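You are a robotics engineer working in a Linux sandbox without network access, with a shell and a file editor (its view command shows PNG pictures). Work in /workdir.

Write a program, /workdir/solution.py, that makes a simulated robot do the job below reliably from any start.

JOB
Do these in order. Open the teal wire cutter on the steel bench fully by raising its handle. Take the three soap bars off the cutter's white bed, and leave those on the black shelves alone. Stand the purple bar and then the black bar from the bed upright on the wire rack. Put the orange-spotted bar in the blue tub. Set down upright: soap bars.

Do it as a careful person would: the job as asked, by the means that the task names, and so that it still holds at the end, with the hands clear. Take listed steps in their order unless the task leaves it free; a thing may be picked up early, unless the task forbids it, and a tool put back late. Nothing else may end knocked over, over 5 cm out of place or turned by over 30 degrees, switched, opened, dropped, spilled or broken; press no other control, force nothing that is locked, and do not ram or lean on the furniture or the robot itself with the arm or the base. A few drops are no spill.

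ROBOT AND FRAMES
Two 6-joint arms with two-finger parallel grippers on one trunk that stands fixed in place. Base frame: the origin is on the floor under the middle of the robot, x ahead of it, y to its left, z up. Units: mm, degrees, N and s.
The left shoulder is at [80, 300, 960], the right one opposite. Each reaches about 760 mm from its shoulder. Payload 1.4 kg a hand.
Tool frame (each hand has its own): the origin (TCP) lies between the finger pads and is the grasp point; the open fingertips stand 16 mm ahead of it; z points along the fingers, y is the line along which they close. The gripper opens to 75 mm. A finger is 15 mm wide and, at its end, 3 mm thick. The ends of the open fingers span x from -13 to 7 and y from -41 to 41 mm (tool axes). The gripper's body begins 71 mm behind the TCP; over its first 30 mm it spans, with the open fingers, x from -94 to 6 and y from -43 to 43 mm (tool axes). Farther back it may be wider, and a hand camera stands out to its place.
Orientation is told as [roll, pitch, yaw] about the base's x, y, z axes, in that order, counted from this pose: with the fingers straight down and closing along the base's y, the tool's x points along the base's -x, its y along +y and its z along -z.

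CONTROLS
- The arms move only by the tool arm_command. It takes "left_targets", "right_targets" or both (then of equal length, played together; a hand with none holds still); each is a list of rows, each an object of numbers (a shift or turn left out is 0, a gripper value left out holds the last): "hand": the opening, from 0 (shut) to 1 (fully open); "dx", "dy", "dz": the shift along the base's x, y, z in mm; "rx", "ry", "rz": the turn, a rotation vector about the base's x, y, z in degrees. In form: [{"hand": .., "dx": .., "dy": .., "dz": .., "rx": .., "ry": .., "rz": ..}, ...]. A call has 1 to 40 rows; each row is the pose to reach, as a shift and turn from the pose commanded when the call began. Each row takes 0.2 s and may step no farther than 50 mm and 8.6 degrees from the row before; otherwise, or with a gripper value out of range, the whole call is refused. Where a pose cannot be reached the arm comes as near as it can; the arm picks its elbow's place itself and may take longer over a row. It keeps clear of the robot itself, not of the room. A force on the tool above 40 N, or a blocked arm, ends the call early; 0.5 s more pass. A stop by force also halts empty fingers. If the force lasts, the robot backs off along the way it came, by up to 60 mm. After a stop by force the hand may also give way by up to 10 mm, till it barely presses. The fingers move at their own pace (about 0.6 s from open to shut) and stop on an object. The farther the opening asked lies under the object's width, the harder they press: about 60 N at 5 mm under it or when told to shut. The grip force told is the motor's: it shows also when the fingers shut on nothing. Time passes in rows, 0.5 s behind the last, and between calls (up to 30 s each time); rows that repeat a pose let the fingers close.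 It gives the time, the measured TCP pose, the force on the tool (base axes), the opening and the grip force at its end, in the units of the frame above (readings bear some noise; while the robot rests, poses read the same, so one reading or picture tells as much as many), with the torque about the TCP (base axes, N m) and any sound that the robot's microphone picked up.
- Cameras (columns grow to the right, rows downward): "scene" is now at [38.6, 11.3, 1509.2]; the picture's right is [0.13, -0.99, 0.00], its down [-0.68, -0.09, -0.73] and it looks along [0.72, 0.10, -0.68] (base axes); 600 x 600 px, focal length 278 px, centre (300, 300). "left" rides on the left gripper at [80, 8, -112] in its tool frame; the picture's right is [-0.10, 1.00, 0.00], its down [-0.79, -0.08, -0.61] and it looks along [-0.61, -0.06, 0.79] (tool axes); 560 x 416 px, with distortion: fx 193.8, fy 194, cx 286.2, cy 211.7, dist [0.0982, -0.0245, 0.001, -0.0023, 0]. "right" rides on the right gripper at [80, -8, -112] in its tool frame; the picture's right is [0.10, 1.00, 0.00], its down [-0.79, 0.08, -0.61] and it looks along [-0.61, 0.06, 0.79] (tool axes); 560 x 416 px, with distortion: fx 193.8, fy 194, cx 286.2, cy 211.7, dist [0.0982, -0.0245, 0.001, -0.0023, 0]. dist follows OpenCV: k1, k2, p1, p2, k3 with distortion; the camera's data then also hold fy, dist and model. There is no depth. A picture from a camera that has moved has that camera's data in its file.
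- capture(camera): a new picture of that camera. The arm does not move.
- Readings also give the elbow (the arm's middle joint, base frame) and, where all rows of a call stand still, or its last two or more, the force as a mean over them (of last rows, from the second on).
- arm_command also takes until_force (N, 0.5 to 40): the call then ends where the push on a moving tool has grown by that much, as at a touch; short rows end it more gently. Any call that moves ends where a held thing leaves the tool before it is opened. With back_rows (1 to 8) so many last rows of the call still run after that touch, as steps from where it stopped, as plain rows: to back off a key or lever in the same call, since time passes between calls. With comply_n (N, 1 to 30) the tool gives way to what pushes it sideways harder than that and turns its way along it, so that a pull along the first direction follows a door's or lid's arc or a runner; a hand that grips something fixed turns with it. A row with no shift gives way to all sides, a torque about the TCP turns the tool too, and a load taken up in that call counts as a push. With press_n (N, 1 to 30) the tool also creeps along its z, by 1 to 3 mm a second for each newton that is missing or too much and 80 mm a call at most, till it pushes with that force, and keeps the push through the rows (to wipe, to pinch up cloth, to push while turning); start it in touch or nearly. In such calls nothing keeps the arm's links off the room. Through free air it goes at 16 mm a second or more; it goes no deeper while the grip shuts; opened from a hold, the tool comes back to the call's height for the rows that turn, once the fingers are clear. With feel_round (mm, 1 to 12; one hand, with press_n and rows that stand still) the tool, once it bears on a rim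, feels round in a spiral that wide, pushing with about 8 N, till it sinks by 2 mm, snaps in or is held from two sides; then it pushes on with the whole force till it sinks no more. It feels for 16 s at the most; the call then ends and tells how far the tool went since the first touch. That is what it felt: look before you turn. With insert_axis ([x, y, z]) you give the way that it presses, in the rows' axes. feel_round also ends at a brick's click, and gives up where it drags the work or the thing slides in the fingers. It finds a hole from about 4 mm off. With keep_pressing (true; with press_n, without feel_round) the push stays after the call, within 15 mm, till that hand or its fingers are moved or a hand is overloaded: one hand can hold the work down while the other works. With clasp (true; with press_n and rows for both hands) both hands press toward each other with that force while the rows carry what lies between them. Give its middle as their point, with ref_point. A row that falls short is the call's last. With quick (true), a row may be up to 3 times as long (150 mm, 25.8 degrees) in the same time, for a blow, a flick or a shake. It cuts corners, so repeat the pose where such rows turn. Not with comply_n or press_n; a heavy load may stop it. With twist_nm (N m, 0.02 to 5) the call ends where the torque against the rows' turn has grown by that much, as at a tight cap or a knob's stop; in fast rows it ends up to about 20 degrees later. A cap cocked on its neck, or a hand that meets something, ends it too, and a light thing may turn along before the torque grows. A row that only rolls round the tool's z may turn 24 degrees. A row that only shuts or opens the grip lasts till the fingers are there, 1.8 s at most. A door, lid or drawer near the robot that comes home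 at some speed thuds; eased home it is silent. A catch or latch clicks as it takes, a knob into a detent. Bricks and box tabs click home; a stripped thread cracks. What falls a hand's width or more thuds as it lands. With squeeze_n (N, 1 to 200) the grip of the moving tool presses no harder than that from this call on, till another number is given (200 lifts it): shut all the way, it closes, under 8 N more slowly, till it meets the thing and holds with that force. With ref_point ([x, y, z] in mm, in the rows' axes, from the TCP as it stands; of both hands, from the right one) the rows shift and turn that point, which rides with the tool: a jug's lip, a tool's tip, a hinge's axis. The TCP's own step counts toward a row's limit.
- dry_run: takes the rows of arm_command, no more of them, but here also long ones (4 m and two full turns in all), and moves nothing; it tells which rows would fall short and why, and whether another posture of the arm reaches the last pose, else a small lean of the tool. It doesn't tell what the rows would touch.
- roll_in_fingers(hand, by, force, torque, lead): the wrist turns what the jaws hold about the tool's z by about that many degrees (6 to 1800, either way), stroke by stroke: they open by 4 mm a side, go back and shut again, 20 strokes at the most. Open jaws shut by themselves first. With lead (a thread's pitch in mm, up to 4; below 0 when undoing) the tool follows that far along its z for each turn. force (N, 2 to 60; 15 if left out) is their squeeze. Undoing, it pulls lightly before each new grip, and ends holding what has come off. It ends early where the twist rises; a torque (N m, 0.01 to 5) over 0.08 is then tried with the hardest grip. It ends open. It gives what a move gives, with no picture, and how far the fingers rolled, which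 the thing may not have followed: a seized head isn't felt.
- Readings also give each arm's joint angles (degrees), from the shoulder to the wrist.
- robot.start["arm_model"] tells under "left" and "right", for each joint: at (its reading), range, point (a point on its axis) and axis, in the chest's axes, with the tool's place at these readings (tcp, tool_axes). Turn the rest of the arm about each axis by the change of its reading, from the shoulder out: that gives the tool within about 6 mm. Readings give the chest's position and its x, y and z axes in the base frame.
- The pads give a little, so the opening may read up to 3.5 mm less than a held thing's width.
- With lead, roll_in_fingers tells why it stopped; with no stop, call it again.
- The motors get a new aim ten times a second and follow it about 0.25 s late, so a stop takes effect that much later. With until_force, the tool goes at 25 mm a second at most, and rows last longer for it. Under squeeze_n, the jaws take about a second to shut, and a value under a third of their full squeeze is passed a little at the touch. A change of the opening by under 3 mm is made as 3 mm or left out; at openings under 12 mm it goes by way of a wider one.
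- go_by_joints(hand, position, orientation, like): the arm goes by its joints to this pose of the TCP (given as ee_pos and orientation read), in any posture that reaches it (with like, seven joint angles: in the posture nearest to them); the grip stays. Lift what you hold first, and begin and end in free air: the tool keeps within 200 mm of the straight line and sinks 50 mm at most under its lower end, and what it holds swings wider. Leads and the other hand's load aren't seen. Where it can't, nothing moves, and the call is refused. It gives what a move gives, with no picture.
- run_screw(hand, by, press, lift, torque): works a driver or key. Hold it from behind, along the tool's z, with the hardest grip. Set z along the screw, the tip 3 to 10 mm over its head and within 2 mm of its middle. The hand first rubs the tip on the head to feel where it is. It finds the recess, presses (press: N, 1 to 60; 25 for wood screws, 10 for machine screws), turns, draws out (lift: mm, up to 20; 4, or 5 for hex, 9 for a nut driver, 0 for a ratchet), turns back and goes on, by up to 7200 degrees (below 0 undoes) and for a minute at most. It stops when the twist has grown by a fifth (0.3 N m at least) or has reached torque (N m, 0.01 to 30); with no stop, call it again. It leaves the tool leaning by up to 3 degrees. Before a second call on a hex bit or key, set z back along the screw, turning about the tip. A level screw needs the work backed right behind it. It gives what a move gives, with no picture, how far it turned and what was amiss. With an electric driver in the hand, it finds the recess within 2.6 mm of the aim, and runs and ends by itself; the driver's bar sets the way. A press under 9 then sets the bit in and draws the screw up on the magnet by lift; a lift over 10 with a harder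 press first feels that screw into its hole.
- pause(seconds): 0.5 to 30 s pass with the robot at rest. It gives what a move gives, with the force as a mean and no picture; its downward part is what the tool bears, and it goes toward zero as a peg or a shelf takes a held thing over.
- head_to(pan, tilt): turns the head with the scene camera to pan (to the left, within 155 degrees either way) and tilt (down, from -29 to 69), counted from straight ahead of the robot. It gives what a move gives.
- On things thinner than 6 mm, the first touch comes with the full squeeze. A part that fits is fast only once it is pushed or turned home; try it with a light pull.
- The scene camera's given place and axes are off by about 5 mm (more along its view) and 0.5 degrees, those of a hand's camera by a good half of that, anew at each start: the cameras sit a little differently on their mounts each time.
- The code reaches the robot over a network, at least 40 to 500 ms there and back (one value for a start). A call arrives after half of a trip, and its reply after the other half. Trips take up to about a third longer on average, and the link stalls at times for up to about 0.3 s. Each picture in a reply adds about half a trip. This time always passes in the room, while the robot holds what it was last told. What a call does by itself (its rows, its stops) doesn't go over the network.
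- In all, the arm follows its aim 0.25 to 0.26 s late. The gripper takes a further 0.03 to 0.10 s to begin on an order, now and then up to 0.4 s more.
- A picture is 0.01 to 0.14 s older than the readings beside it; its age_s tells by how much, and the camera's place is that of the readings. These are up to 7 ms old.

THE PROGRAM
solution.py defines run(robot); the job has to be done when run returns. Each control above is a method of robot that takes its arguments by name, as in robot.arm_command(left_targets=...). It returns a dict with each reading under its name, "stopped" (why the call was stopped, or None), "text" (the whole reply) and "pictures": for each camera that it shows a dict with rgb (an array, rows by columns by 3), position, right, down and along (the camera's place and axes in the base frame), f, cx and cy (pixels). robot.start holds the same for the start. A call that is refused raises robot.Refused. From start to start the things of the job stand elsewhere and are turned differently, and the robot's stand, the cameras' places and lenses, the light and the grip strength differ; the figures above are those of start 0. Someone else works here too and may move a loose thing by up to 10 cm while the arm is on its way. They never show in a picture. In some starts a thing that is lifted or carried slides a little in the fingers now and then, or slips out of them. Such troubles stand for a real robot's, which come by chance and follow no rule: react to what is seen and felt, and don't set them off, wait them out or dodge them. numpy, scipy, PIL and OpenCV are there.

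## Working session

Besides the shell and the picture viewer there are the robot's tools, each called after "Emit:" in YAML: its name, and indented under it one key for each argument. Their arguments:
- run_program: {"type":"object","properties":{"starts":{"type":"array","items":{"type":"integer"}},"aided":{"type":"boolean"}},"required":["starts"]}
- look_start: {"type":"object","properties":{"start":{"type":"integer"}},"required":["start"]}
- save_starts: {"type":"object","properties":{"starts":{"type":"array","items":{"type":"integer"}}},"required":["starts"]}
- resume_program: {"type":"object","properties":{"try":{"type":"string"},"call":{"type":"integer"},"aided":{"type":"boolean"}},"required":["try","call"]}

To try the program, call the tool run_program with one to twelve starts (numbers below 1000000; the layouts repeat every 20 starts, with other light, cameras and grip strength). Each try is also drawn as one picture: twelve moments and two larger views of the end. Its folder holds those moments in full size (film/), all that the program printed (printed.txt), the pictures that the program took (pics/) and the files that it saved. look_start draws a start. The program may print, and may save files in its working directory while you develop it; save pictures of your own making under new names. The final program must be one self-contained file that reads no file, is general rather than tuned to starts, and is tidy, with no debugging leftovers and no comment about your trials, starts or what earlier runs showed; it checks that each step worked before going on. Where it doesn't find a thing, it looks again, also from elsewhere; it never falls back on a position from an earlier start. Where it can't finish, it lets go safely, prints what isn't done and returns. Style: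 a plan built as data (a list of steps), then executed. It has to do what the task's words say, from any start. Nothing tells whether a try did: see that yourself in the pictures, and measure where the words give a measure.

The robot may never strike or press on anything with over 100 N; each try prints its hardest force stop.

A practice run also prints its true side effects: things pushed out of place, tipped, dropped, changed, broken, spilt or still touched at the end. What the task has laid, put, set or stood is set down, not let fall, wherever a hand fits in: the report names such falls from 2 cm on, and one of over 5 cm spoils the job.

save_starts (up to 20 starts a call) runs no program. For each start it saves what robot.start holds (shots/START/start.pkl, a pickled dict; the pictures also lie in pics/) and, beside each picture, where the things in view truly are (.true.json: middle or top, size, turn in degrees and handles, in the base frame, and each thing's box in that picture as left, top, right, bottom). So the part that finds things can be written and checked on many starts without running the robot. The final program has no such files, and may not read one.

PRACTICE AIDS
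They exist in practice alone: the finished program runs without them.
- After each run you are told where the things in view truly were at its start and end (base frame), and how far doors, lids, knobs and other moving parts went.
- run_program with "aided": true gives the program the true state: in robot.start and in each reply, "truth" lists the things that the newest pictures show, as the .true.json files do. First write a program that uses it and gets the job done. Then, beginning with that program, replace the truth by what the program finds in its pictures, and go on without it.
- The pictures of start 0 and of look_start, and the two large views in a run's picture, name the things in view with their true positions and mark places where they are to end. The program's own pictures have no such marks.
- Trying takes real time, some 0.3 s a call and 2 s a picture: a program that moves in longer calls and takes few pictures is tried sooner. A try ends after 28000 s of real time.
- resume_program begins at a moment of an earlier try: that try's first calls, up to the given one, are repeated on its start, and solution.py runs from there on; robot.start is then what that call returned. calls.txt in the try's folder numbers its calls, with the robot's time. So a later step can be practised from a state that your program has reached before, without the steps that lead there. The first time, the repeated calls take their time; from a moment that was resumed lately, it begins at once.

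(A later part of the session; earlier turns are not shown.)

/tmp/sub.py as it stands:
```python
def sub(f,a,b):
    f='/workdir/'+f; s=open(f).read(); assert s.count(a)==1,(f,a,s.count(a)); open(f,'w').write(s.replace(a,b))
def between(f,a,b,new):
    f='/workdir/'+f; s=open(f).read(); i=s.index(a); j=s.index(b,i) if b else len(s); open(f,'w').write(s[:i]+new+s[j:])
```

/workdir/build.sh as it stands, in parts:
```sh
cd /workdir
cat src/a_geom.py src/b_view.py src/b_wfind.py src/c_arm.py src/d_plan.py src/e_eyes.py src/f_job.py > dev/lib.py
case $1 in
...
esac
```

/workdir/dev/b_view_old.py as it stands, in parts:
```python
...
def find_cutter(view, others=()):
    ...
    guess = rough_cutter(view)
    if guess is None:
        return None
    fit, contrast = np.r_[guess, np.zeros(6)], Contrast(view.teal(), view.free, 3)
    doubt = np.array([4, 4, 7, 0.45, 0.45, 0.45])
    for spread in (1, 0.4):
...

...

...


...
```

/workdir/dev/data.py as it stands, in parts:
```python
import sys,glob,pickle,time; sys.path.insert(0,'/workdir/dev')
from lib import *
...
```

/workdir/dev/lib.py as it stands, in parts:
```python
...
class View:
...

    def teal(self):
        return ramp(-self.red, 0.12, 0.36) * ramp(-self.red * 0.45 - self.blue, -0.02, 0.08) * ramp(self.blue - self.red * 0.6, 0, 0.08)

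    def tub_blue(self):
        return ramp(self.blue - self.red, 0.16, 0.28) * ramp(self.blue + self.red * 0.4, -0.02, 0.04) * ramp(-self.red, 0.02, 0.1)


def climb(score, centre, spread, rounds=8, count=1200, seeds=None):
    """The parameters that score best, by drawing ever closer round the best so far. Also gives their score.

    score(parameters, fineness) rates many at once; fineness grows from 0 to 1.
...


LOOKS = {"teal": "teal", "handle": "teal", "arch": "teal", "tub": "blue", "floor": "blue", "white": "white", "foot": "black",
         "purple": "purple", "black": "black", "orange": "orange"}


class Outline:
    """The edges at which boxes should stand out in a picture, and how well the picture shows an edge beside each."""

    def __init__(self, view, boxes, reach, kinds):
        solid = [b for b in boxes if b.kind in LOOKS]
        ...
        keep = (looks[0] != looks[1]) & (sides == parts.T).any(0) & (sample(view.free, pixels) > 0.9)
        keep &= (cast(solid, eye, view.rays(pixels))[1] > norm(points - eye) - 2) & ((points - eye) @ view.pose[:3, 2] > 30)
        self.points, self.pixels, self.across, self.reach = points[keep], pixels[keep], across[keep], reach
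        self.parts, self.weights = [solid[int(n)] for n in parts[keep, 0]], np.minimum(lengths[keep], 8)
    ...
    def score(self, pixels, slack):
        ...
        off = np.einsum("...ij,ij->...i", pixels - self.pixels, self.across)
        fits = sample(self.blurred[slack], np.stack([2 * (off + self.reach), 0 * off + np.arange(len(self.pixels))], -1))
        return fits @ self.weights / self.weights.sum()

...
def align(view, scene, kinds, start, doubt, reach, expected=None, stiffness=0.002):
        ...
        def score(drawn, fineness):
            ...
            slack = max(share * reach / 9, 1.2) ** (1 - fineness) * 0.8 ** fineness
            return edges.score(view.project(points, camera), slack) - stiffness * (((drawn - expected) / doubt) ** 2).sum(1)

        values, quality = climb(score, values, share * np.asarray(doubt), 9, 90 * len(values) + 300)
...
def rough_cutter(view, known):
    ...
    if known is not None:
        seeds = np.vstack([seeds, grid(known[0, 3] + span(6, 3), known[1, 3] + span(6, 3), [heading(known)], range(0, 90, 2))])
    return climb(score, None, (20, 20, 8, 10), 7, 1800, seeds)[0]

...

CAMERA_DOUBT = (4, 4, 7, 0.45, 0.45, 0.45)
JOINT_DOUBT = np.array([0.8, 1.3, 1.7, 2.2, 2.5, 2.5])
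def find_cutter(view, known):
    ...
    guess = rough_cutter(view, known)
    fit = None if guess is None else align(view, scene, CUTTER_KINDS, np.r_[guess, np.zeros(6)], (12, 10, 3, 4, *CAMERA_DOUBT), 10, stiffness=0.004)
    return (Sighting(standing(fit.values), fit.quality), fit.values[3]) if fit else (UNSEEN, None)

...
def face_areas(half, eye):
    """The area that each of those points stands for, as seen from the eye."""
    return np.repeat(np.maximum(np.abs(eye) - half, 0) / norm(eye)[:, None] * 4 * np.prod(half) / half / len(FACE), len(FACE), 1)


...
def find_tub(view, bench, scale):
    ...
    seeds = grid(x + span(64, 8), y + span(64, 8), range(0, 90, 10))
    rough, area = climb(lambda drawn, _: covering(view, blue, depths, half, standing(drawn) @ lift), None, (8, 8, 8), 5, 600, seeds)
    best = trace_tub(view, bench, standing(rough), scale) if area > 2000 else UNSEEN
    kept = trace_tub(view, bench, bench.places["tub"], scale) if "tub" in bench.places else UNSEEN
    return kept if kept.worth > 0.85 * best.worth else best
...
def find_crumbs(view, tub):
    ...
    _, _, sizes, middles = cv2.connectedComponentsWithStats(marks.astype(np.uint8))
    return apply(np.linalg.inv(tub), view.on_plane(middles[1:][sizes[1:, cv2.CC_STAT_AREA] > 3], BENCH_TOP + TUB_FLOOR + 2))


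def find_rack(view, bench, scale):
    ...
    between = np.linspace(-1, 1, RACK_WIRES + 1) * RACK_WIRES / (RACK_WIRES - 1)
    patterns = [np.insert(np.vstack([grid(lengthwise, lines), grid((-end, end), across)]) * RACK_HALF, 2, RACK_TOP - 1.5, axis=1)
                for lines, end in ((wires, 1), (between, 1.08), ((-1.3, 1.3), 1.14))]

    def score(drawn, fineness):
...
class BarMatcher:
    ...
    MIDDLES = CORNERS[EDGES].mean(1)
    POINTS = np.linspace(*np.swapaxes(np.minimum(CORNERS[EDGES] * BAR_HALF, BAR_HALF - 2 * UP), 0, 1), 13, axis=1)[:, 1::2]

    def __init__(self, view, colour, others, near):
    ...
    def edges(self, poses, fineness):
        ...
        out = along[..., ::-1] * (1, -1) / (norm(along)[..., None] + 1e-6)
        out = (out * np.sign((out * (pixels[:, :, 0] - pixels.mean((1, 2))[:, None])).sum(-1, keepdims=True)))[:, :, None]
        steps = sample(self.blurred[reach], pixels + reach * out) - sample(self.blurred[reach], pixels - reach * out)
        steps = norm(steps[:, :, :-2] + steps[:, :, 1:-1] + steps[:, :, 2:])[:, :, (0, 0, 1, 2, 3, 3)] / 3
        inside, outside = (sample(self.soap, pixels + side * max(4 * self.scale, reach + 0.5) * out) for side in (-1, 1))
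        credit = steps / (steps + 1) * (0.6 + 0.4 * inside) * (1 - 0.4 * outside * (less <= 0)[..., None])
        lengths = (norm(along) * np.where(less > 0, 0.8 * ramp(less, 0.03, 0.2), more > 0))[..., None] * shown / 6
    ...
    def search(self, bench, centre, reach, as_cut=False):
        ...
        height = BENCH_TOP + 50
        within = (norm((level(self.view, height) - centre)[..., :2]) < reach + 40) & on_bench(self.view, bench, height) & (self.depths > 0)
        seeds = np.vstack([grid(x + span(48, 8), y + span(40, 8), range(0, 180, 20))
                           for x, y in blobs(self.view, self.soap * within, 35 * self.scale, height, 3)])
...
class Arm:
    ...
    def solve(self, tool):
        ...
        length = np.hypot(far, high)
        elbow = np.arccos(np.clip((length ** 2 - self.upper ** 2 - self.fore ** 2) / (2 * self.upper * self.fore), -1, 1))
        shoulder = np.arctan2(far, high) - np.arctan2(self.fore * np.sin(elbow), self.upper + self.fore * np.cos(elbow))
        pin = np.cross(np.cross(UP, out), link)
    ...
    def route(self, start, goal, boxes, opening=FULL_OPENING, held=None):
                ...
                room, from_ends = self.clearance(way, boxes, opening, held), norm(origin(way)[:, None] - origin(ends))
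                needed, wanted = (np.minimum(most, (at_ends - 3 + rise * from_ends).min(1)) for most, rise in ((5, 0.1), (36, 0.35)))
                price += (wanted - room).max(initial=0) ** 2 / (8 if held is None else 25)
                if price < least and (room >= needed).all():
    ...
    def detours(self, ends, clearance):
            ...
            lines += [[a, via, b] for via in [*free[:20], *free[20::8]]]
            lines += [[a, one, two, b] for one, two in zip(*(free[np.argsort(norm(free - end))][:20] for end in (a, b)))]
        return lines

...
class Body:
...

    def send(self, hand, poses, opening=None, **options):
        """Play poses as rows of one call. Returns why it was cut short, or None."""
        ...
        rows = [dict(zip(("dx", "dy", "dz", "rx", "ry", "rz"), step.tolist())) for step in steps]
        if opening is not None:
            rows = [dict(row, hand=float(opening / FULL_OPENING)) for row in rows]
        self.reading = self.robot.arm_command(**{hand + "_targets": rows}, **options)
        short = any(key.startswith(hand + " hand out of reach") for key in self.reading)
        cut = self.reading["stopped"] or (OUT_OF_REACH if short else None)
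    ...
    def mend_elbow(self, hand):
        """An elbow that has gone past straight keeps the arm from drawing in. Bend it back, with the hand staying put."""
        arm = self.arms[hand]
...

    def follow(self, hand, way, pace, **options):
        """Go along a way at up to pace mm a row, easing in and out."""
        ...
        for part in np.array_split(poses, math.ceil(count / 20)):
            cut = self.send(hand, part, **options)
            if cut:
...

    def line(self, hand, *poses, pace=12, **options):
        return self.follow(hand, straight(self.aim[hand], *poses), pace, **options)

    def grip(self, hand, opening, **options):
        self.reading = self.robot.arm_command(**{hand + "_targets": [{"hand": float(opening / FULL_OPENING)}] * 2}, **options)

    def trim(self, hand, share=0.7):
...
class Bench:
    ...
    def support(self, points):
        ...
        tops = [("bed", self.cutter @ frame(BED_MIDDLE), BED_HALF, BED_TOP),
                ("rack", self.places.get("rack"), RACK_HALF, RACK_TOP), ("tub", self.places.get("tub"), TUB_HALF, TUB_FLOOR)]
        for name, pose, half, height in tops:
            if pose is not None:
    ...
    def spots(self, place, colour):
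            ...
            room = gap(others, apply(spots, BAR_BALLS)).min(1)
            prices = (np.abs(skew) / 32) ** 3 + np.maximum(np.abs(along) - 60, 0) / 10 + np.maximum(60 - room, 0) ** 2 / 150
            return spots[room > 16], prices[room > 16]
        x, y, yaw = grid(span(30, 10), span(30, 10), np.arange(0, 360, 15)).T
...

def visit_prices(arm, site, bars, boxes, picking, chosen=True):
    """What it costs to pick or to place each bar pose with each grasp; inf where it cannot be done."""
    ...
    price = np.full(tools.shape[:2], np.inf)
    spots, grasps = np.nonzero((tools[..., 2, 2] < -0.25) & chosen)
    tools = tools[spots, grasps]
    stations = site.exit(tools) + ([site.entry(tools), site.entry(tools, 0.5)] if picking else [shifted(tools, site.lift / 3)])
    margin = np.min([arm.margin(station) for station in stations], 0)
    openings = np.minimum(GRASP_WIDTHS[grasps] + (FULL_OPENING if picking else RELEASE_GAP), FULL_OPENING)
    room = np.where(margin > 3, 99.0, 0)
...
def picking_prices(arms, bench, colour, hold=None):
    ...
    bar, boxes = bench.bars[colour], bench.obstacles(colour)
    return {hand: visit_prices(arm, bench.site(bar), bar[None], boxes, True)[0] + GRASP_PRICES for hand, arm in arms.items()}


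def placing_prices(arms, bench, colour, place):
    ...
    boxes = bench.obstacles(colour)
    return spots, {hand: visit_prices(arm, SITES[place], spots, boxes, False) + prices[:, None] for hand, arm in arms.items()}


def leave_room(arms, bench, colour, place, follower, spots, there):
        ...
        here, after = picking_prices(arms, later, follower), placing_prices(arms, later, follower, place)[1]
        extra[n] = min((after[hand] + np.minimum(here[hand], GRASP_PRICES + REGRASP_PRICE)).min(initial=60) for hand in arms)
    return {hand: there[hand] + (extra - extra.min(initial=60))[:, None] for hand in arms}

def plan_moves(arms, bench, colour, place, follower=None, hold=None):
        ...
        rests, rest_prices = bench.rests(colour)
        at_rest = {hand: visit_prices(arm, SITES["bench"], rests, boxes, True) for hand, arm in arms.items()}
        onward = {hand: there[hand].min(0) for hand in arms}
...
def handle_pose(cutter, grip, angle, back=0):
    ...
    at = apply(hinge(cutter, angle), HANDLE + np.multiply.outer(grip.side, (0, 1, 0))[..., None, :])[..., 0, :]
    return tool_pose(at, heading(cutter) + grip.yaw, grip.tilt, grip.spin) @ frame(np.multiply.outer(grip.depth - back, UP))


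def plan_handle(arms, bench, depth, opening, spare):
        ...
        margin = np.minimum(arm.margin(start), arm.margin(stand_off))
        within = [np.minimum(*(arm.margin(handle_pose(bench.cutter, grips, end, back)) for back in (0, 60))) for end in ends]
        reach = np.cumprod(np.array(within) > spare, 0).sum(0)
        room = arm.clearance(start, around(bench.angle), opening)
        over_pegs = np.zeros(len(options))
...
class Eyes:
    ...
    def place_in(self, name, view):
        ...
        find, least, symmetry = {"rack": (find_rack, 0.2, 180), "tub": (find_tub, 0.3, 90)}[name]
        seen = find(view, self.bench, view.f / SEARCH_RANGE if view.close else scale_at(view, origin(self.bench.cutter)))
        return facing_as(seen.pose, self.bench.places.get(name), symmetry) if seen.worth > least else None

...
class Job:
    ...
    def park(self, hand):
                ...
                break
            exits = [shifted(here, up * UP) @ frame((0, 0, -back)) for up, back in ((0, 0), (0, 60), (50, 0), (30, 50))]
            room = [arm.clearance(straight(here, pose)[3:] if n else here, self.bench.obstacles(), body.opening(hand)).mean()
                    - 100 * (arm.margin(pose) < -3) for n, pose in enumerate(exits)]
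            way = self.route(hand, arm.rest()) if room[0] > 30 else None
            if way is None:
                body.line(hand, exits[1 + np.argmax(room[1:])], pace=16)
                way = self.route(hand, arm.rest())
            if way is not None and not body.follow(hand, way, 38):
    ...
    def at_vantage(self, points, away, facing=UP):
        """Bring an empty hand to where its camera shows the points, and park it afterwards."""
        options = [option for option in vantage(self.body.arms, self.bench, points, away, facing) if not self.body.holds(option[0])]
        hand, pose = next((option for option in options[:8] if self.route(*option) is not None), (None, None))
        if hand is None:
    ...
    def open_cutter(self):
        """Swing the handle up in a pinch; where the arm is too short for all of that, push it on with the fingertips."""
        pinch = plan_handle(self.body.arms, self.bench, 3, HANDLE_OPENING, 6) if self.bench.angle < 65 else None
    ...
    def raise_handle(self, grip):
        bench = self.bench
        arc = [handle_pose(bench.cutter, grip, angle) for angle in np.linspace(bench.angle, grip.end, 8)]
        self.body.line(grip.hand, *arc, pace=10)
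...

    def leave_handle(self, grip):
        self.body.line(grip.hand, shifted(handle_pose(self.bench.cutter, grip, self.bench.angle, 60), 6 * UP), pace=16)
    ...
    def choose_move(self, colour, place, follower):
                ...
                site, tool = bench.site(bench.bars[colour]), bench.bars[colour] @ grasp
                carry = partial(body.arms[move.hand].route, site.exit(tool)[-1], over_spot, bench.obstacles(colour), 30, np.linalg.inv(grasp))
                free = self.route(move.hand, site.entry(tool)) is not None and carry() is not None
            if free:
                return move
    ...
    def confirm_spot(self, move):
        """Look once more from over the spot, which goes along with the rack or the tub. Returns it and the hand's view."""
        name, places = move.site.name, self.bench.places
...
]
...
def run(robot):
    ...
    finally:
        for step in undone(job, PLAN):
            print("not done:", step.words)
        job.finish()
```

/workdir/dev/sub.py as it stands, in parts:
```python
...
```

```bash
cd /workdir && cat > /tmp/e5.py <<'EOF'
import sys; sys.path.insert(0,'/workdir/dev')
from sub import *
V,W,A,P,E,J=['src/%s.py'%n for n in 'b_view b_wfind c_arm d_plan e_eyes f_job'.split()]
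between(V,'    def teal(self):','\n\ndef climb','''    def teal(self):
        red, blue = self.red, self.blue
        return ramp(-red, 0.12, 0.36) * ramp(-red * 0.45 - blue, -0.02, 0.08) * ramp(blue - red * 0.6, 0, 0.08)

    def tub_blue(self):
        red, blue = self.red, self.blue
        return ramp(blue - red, 0.16, 0.28) * ramp(blue + red * 0.4, -0.02, 0.04) * ramp(-red, 0.02, 0.1)
''')
between(V,'LOOKS = {','\n\n\nclass Outline','''LOOKS = {"teal": "teal", "handle": "teal", "arch": "teal", "tub": "blue", "floor": "blue", "white": "white",
         "foot": "black", "purple": "purple", "black": "black", "orange": "orange"}''')
sub(V,'''        keep &= (cast(solid, eye, view.rays(pixels))[1] > norm(points - eye) - 2) & ((points - eye) @ view.pose[:3, 2] > 30)
''','''        keep &= cast(solid, eye, view.rays(pixels))[1] > norm(points - eye) - 2
        keep &= (points - eye) @ view.pose[:3, 2] > 30
''')
sub(V,'''        fits = sample(self.blurred[slack], np.stack([2 * (off + self.reach), 0 * off + np.arange(len(self.pixels))], -1))
        return fits @ self.weights / self.weights.sum()''','''        cells = np.stack([2 * (off + self.reach), 0 * off + np.arange(len(self.pixels))], -1)
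        return sample(self.blurred[slack], cells) @ self.weights / self.weights.sum()''')
sub(V,'''            return edges.score(view.project(points, camera), slack) - stiffness * (((drawn - expected) / doubt) ** 2).sum(1)
''','''            straying = (((drawn - expected) / doubt) ** 2).sum(1)
            return edges.score(view.project(points, camera), slack) - stiffness * straying
''')
sub(V,'''        seeds = np.vstack([seeds, grid(known[0, 3] + span(6, 3), known[1, 3] + span(6, 3), [heading(known)], range(0, 90, 2))])
''','''        x, y, _ = origin(known)
        seeds = np.vstack([seeds, grid(x + span(6, 3), y + span(6, 3), [heading(known)], range(0, 90, 2))])
''')
sub(V,'''    fit = None if guess is None else align(view, scene, CUTTER_KINDS, np.r_[guess, np.zeros(6)], (12, 10, 3, 4, *CAMERA_DOUBT), 10, stiffness=0.004)
''','''    if guess is None:
        return UNSEEN, None
    fit = align(view, scene, CUTTER_KINDS, np.r_[guess, np.zeros(6)], CUTTER_DOUBT + CAMERA_DOUBT, 10, stiffness=0.004)
''')
sub(V,'CAMERA_DOUBT = (4','CUTTER_DOUBT = (12, 10, 3, 4)\nCAMERA_DOUBT = (4')

sub(W,'''    return np.repeat(np.maximum(np.abs(eye) - half, 0) / norm(eye)[:, None] * 4 * np.prod(half) / half / len(FACE), len(FACE), 1)
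''','''    squareness = np.maximum(np.abs(eye) - half, 0) / norm(eye)[:, None]
    return np.repeat(squareness * 4 * np.prod(half) / half / len(FACE), len(FACE), 1)
''')
sub(W,'''    rough, area = climb(lambda drawn, _: covering(view, blue, depths, half, standing(drawn) @ lift), None, (8, 8, 8), 5, 600, seeds)
''','''    rough, area = climb(lambda drawn, _: covering(view, blue, depths, half, standing(drawn) @ lift),
                        None, (8, 8, 8), 5, 600, seeds)
''')
sub(W,'''    return apply(np.linalg.inv(tub), view.on_plane(middles[1:][sizes[1:, cv2.CC_STAT_AREA] > 3], BENCH_TOP + TUB_FLOOR + 2))
''','''    crumbs = middles[1:][sizes[1:, cv2.CC_STAT_AREA] > 3]
    return apply(np.linalg.inv(tub), view.on_plane(crumbs, BENCH_TOP + TUB_FLOOR + 2))
''')
sub(W,'''    patterns = [np.insert(np.vstack([grid(lengthwise, lines), grid((-end, end), across)]) * RACK_HALF, 2, RACK_TOP - 1.5, axis=1)
                for lines, end in ((wires, 1), (between, 1.08), ((-1.3, 1.3), 1.14))]
''','''    patterns = [np.vstack([grid(lengthwise, lines, (1,)), grid((-end, end), across, (1,))])
                * (*RACK_HALF, RACK_TOP - 1.5) for lines, end in ((wires, 1), (between, 1.08), ((-1.3, 1.3), 1.14))]
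''')
sub(W,'''    POINTS = np.linspace(*np.swapaxes(np.minimum(CORNERS[EDGES] * BAR_HALF, BAR_HALF - 2 * UP), 0, 1), 13, axis=1)[:, 1::2]
''','''    ENDS = np.minimum(CORNERS[EDGES] * BAR_HALF, BAR_HALF - 2 * UP)
    POINTS = np.linspace(ENDS[:, 0], ENDS[:, 1], 13, axis=1)[:, 1::2]
''')
sub(W,'''        out = (out * np.sign((out * (pixels[:, :, 0] - pixels.mean((1, 2))[:, None])).sum(-1, keepdims=True)))[:, :, None]
''','''        from_middle = pixels[:, :, 0] - pixels.mean((1, 2))[:, None]
        out = (out * np.sign((out * from_middle).sum(-1, keepdims=True)))[:, :, None]
''')
sub(W,'''        inside, outside = (sample(self.soap, pixels + side * max(4 * self.scale, reach + 0.5) * out) for side in (-1, 1))
''','''        aside = max(4 * self.scale, reach + 0.5) * out
        inside, outside = sample(self.soap, pixels - aside), sample(self.soap, pixels + aside)
''')
sub(W,'''        within = (norm((level(self.view, height) - centre)[..., :2]) < reach + 40) & on_bench(self.view, bench, height) & (self.depths > 0)
''','''        within = norm((level(self.view, height) - centre)[..., :2]) < reach + 40
        within &= on_bench(self.view, bench, height) & (self.depths > 0)
''')

sub(A,'''        elbow = np.arccos(np.clip((length ** 2 - self.upper ** 2 - self.fore ** 2) / (2 * self.upper * self.fore), -1, 1))
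''','''        cosine = (length ** 2 - self.upper ** 2 - self.fore ** 2) / (2 * self.upper * self.fore)
        elbow = np.arccos(np.clip(cosine, -1, 1))
''')
sub(A,'''                needed, wanted = (np.minimum(most, (at_ends - 3 + rise * from_ends).min(1)) for most, rise in ((5, 0.1), (36, 0.35)))
''','''                needed = np.minimum(5, (at_ends - 3 + 0.1 * from_ends).min(1))
                wanted = np.minimum(36, (at_ends - 3 + 0.35 * from_ends).min(1))
''')
sub(A,'''            lines += [[a, one, two, b] for one, two in zip(*(free[np.argsort(norm(free - end))][:20] for end in (a, b)))]
''','''            near_a, near_b = (free[np.argsort(norm(free - end))][:20] for end in (a, b))
            lines += [[a, one, two, b] for one, two in zip(near_a, near_b)]
''')
sub(A,'''"""An elbow that has gone past straight keeps the arm from drawing in. Bend it back, with the hand staying put."""''',
'''"""An elbow that has gone past straight keeps the arm from drawing in. Bend it back; the hand stays put."""''')
sub(A,'''    def grip(self, hand, opening, **options):
        self.reading = self.robot.arm_command(**{hand + "_targets": [{"hand": float(opening / FULL_OPENING)}] * 2}, **options)
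''','''    def grip(self, hand, opening):
        self.reading = self.robot.arm_command(**{hand + "_targets": [{"hand": float(opening / FULL_OPENING)}] * 2})
''')
sub(A,'def send(self, hand, poses, opening=None, **options):','def send(self, hand, poses):')
sub(A,'''        if opening is not None:
            rows = [dict(row, hand=float(opening / FULL_OPENING)) for row in rows]
        self.reading = self.robot.arm_command(**{hand + "_targets": rows}, **options)
''','''        self.reading = self.robot.arm_command(**{hand + "_targets": rows})
''')
sub(A,'def follow(self, hand, way, pace, **options):','def follow(self, hand, way, pace):')
sub(A,'self.send(hand, part, **options)','self.send(hand, part)')
sub(A,'''    def line(self, hand, *poses, pace=12, **options):
        return self.follow(hand, straight(self.aim[hand], *poses), pace, **options)''','''    def line(self, hand, *poses, pace=12):
        return self.follow(hand, straight(self.aim[hand], *poses), pace)''')

sub(P,'''                ("rack", self.places.get("rack"), RACK_HALF, RACK_TOP), ("tub",''','''                ("rack", self.places.get("rack"), RACK_HALF, RACK_TOP),
                ("tub",''')
sub(P,'''            prices = (np.abs(skew) / 32) ** 3 + np.maximum(np.abs(along) - 60, 0) / 10 + np.maximum(60 - room, 0) ** 2 / 150
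''','''            prices = ((np.abs(skew) / 32) ** 3 + np.maximum(np.abs(along) - 60, 0) / 10
                      + np.maximum(60 - room, 0) ** 2 / 150)
''')
sub(P,'''    stations = site.exit(tools) + ([site.entry(tools), site.entry(tools, 0.5)] if picking else [shifted(tools, site.lift / 3)])
''','''    stations = site.exit(tools)
    stations += [site.entry(tools), site.entry(tools, 0.5)] if picking else [shifted(tools, site.lift / 3)]
''')
sub(P,'''def visit_prices(arm, site, bars, boxes, picking, chosen=True):''','''def visit_prices(arm, site, bars, boxes, picking):''')
sub(P,'''np.nonzero((tools[..., 2, 2] < -0.25) & chosen)''','''np.nonzero(tools[..., 2, 2] < -0.25)''')
sub(P,'''    return {hand: visit_prices(arm, bench.site(bar), bar[None], boxes, True)[0] + GRASP_PRICES for hand, arm in arms.items()}
''','''    return {hand: visit_prices(arm, bench.site(bar), bar[None], boxes, picking=True)[0] + GRASP_PRICES
            for hand, arm in arms.items()}
''')
sub(P,'''    return spots, {hand: visit_prices(arm, SITES[place], spots, boxes, False) + prices[:, None] for hand, arm in arms.items()}
''','''    return spots, {hand: visit_prices(arm, SITES[place], spots, boxes, picking=False) + prices[:, None]
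                   for hand, arm in arms.items()}
''')
sub(P,'''visit_prices(arm, SITES["bench"], rests, boxes, True)''','''visit_prices(arm, SITES["bench"], rests, boxes, picking=True)''')
sub(P,'''        extra[n] = min((after[hand] + np.minimum(here[hand], GRASP_PRICES + REGRASP_PRICE)).min(initial=60) for hand in arms)
''','''        totals = [after[hand] + np.minimum(here[hand], GRASP_PRICES + REGRASP_PRICE) for hand in arms]
        extra[n] = np.min(totals, initial=60)
''')
sub(P,'''    return tool_pose(at, heading(cutter) + grip.yaw, grip.tilt, grip.spin) @ frame(np.multiply.outer(grip.depth - back, UP))
''','''    tool = tool_pose(at, heading(cutter) + grip.yaw, grip.tilt, grip.spin)
    return tool @ frame(np.multiply.outer(grip.depth - back, UP))
''')
sub(P,'''        within = [np.minimum(*(arm.margin(handle_pose(bench.cutter, grips, end, back)) for back in (0, 60))) for end in ends]
        reach = np.cumprod(np.array(within) > spare, 0).sum(0)
''','''        within = [[arm.margin(handle_pose(bench.cutter, grips, end, back)) for end in ends] for back in (0, 60)]
        reach = np.cumprod(np.min(within, 0) > spare, 0).sum(0)
''')
sub(E,'''        seen = find(view, self.bench, view.f / SEARCH_RANGE if view.close else scale_at(view, origin(self.bench.cutter)))
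''','''        scale = view.f / SEARCH_RANGE if view.close else scale_at(view, origin(self.bench.cutter))
        seen = find(view, self.bench, scale)
''')
between(J,'            exits = [shifted(here','            way = self.route(hand, arm.rest()) if','''            exits = [shifted(here, up * UP) @ frame((0, 0, -back)) for up, back in ((0, 60), (50, 0), (30, 50))]
            clearance = partial(arm.clearance, boxes=self.bench.obstacles(), opening=body.opening(hand))
''')
sub(J,'''            way = self.route(hand, arm.rest()) if room[0] > 30 else None
            if way is None:
                body.line(hand, exits[1 + np.argmax(room[1:])], pace=16)
''','''            way = self.route(hand, arm.rest()) if clearance(here) > 30 and arm.margin(here) >= -3 else None
            if way is None:
                room = [clearance(straight(here, pose)[3:]).mean() - 100 * (arm.margin(pose) < -3) for pose in exits]
                body.line(hand, exits[np.argmax(room)], pace=16)
''')
sub(J,'''        options = [option for option in vantage(self.body.arms, self.bench, points, away, facing) if not self.body.holds(option[0])]
''','''        free_arms = {hand: arm for hand, arm in self.body.arms.items() if not self.body.holds(hand)}
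        options = vantage(free_arms, self.bench, points, away, facing)
''')
sub(J,'''"""Swing the handle up in a pinch; where the arm is too short for all of that, push it on with the fingertips."""''',
'''"""Swing the handle up in a pinch; where the arm is too short for that, push it on with the fingertips."""''')
between(J,'        arc = [handle_pose(bench.cutter, grip, angle) for','    def leave_handle','''        angles = np.linspace(bench.angle, grip.end, 8)
        arc = [handle_pose(bench.cutter, grip, angle) for angle in angles]
        self.body.line(grip.hand, *arc, pace=10)
        bench.angle = angles[np.argmin(distance(np.array(arc), self.body.aim[grip.hand]))]

''')
sub(J,'''                carry = partial(body.arms[move.hand].route, site.exit(tool)[-1], over_spot, bench.obstacles(colour), 30, np.linalg.inv(grasp))
''','''                carry = partial(body.arms[move.hand].route, site.exit(tool)[-1], over_spot, bench.obstacles(colour),
                                opening=30, held=np.linalg.inv(grasp))
''')
sub(J,'''"""Look once more from over the spot, which goes along with the rack or the tub. Returns it and the hand's view."""''',
'''"""Look again from over the spot, which goes along with the rack or tub. Returns it and the hand's view."""''')
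sub(J,'''        for step in undone(job, PLAN):
            print("not done:", step.words)
        job.finish()
''','''        job.finish()
        for step in undone(job, PLAN):
            print("not done:", step.words)
''')
EOF
python3 /tmp/e5.py; sh build.sh lib; awk 'length>120{print FILENAME":"FNR": "$0}' src/*.py
cat > dev/unused.py <<'EOF'
import ast,re,collections
s=open('/workdir/dev/lib.py').read(); t=ast.parse(s)
words=collections.Counter(re.findall(r'[A-Za-z_]\w*',s))
names=set()
for n in ast.walk(t):
    if isinstance(n,(ast.FunctionDef,ast.ClassDef)): names.add(n.name)
    if isinstance(n,ast.Name) and isinstance(n.ctx,ast.Store): names.add(n.id)
    if isinstance(n,ast.Attribute) and isinstance(n.ctx,ast.Store): names.add(n.attr)
    if isinstance(n,ast.alias): names.add(n.asname or n.name)
print('once:',[n for n in names if words[n]<2])
for f in ast.walk(t):
    if isinstance(f,ast.FunctionDef):
        st={n.id for n in ast.walk(f) if isinstance(n,ast.Name) and isinstance(n.ctx,ast.Store)}|{a.arg for a in f.args.args}
        ld={n.id for n in ast.walk(f) if isinstance(n,ast.Name) and isinstance(n.ctx,ast.Load)}
        if st-ld-{'_'}: print(f.name,st-ld-{'_'})
import builtins,importlib.util,sys,dis
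sys.path.insert(0,'/workdir/dev'); import lib,types
def walk(c):
    for i in dis.get_instructions(c):
        if i.opname=='LOAD_GLOBAL' and not hasattr(lib,i.argval) and not hasattr(builtins,i.argval): print('undefined',c.co_name,i.argval)
    for k in c.co_consts:
        if isinstance(k,types.CodeType): walk(k)
walk(compile(s,'lib','exec'))
EOF
python3 dev/unused.py; python3 --version
```

```text
once: ['run', '__call__']
Python 3.13.15
```

```bash
cd /workdir && cp -r src dev/src_v5 && sh build.sh final && python3 -m py_compile solution.py && wc -l solution.py
```

```text
1890 solution.py
```

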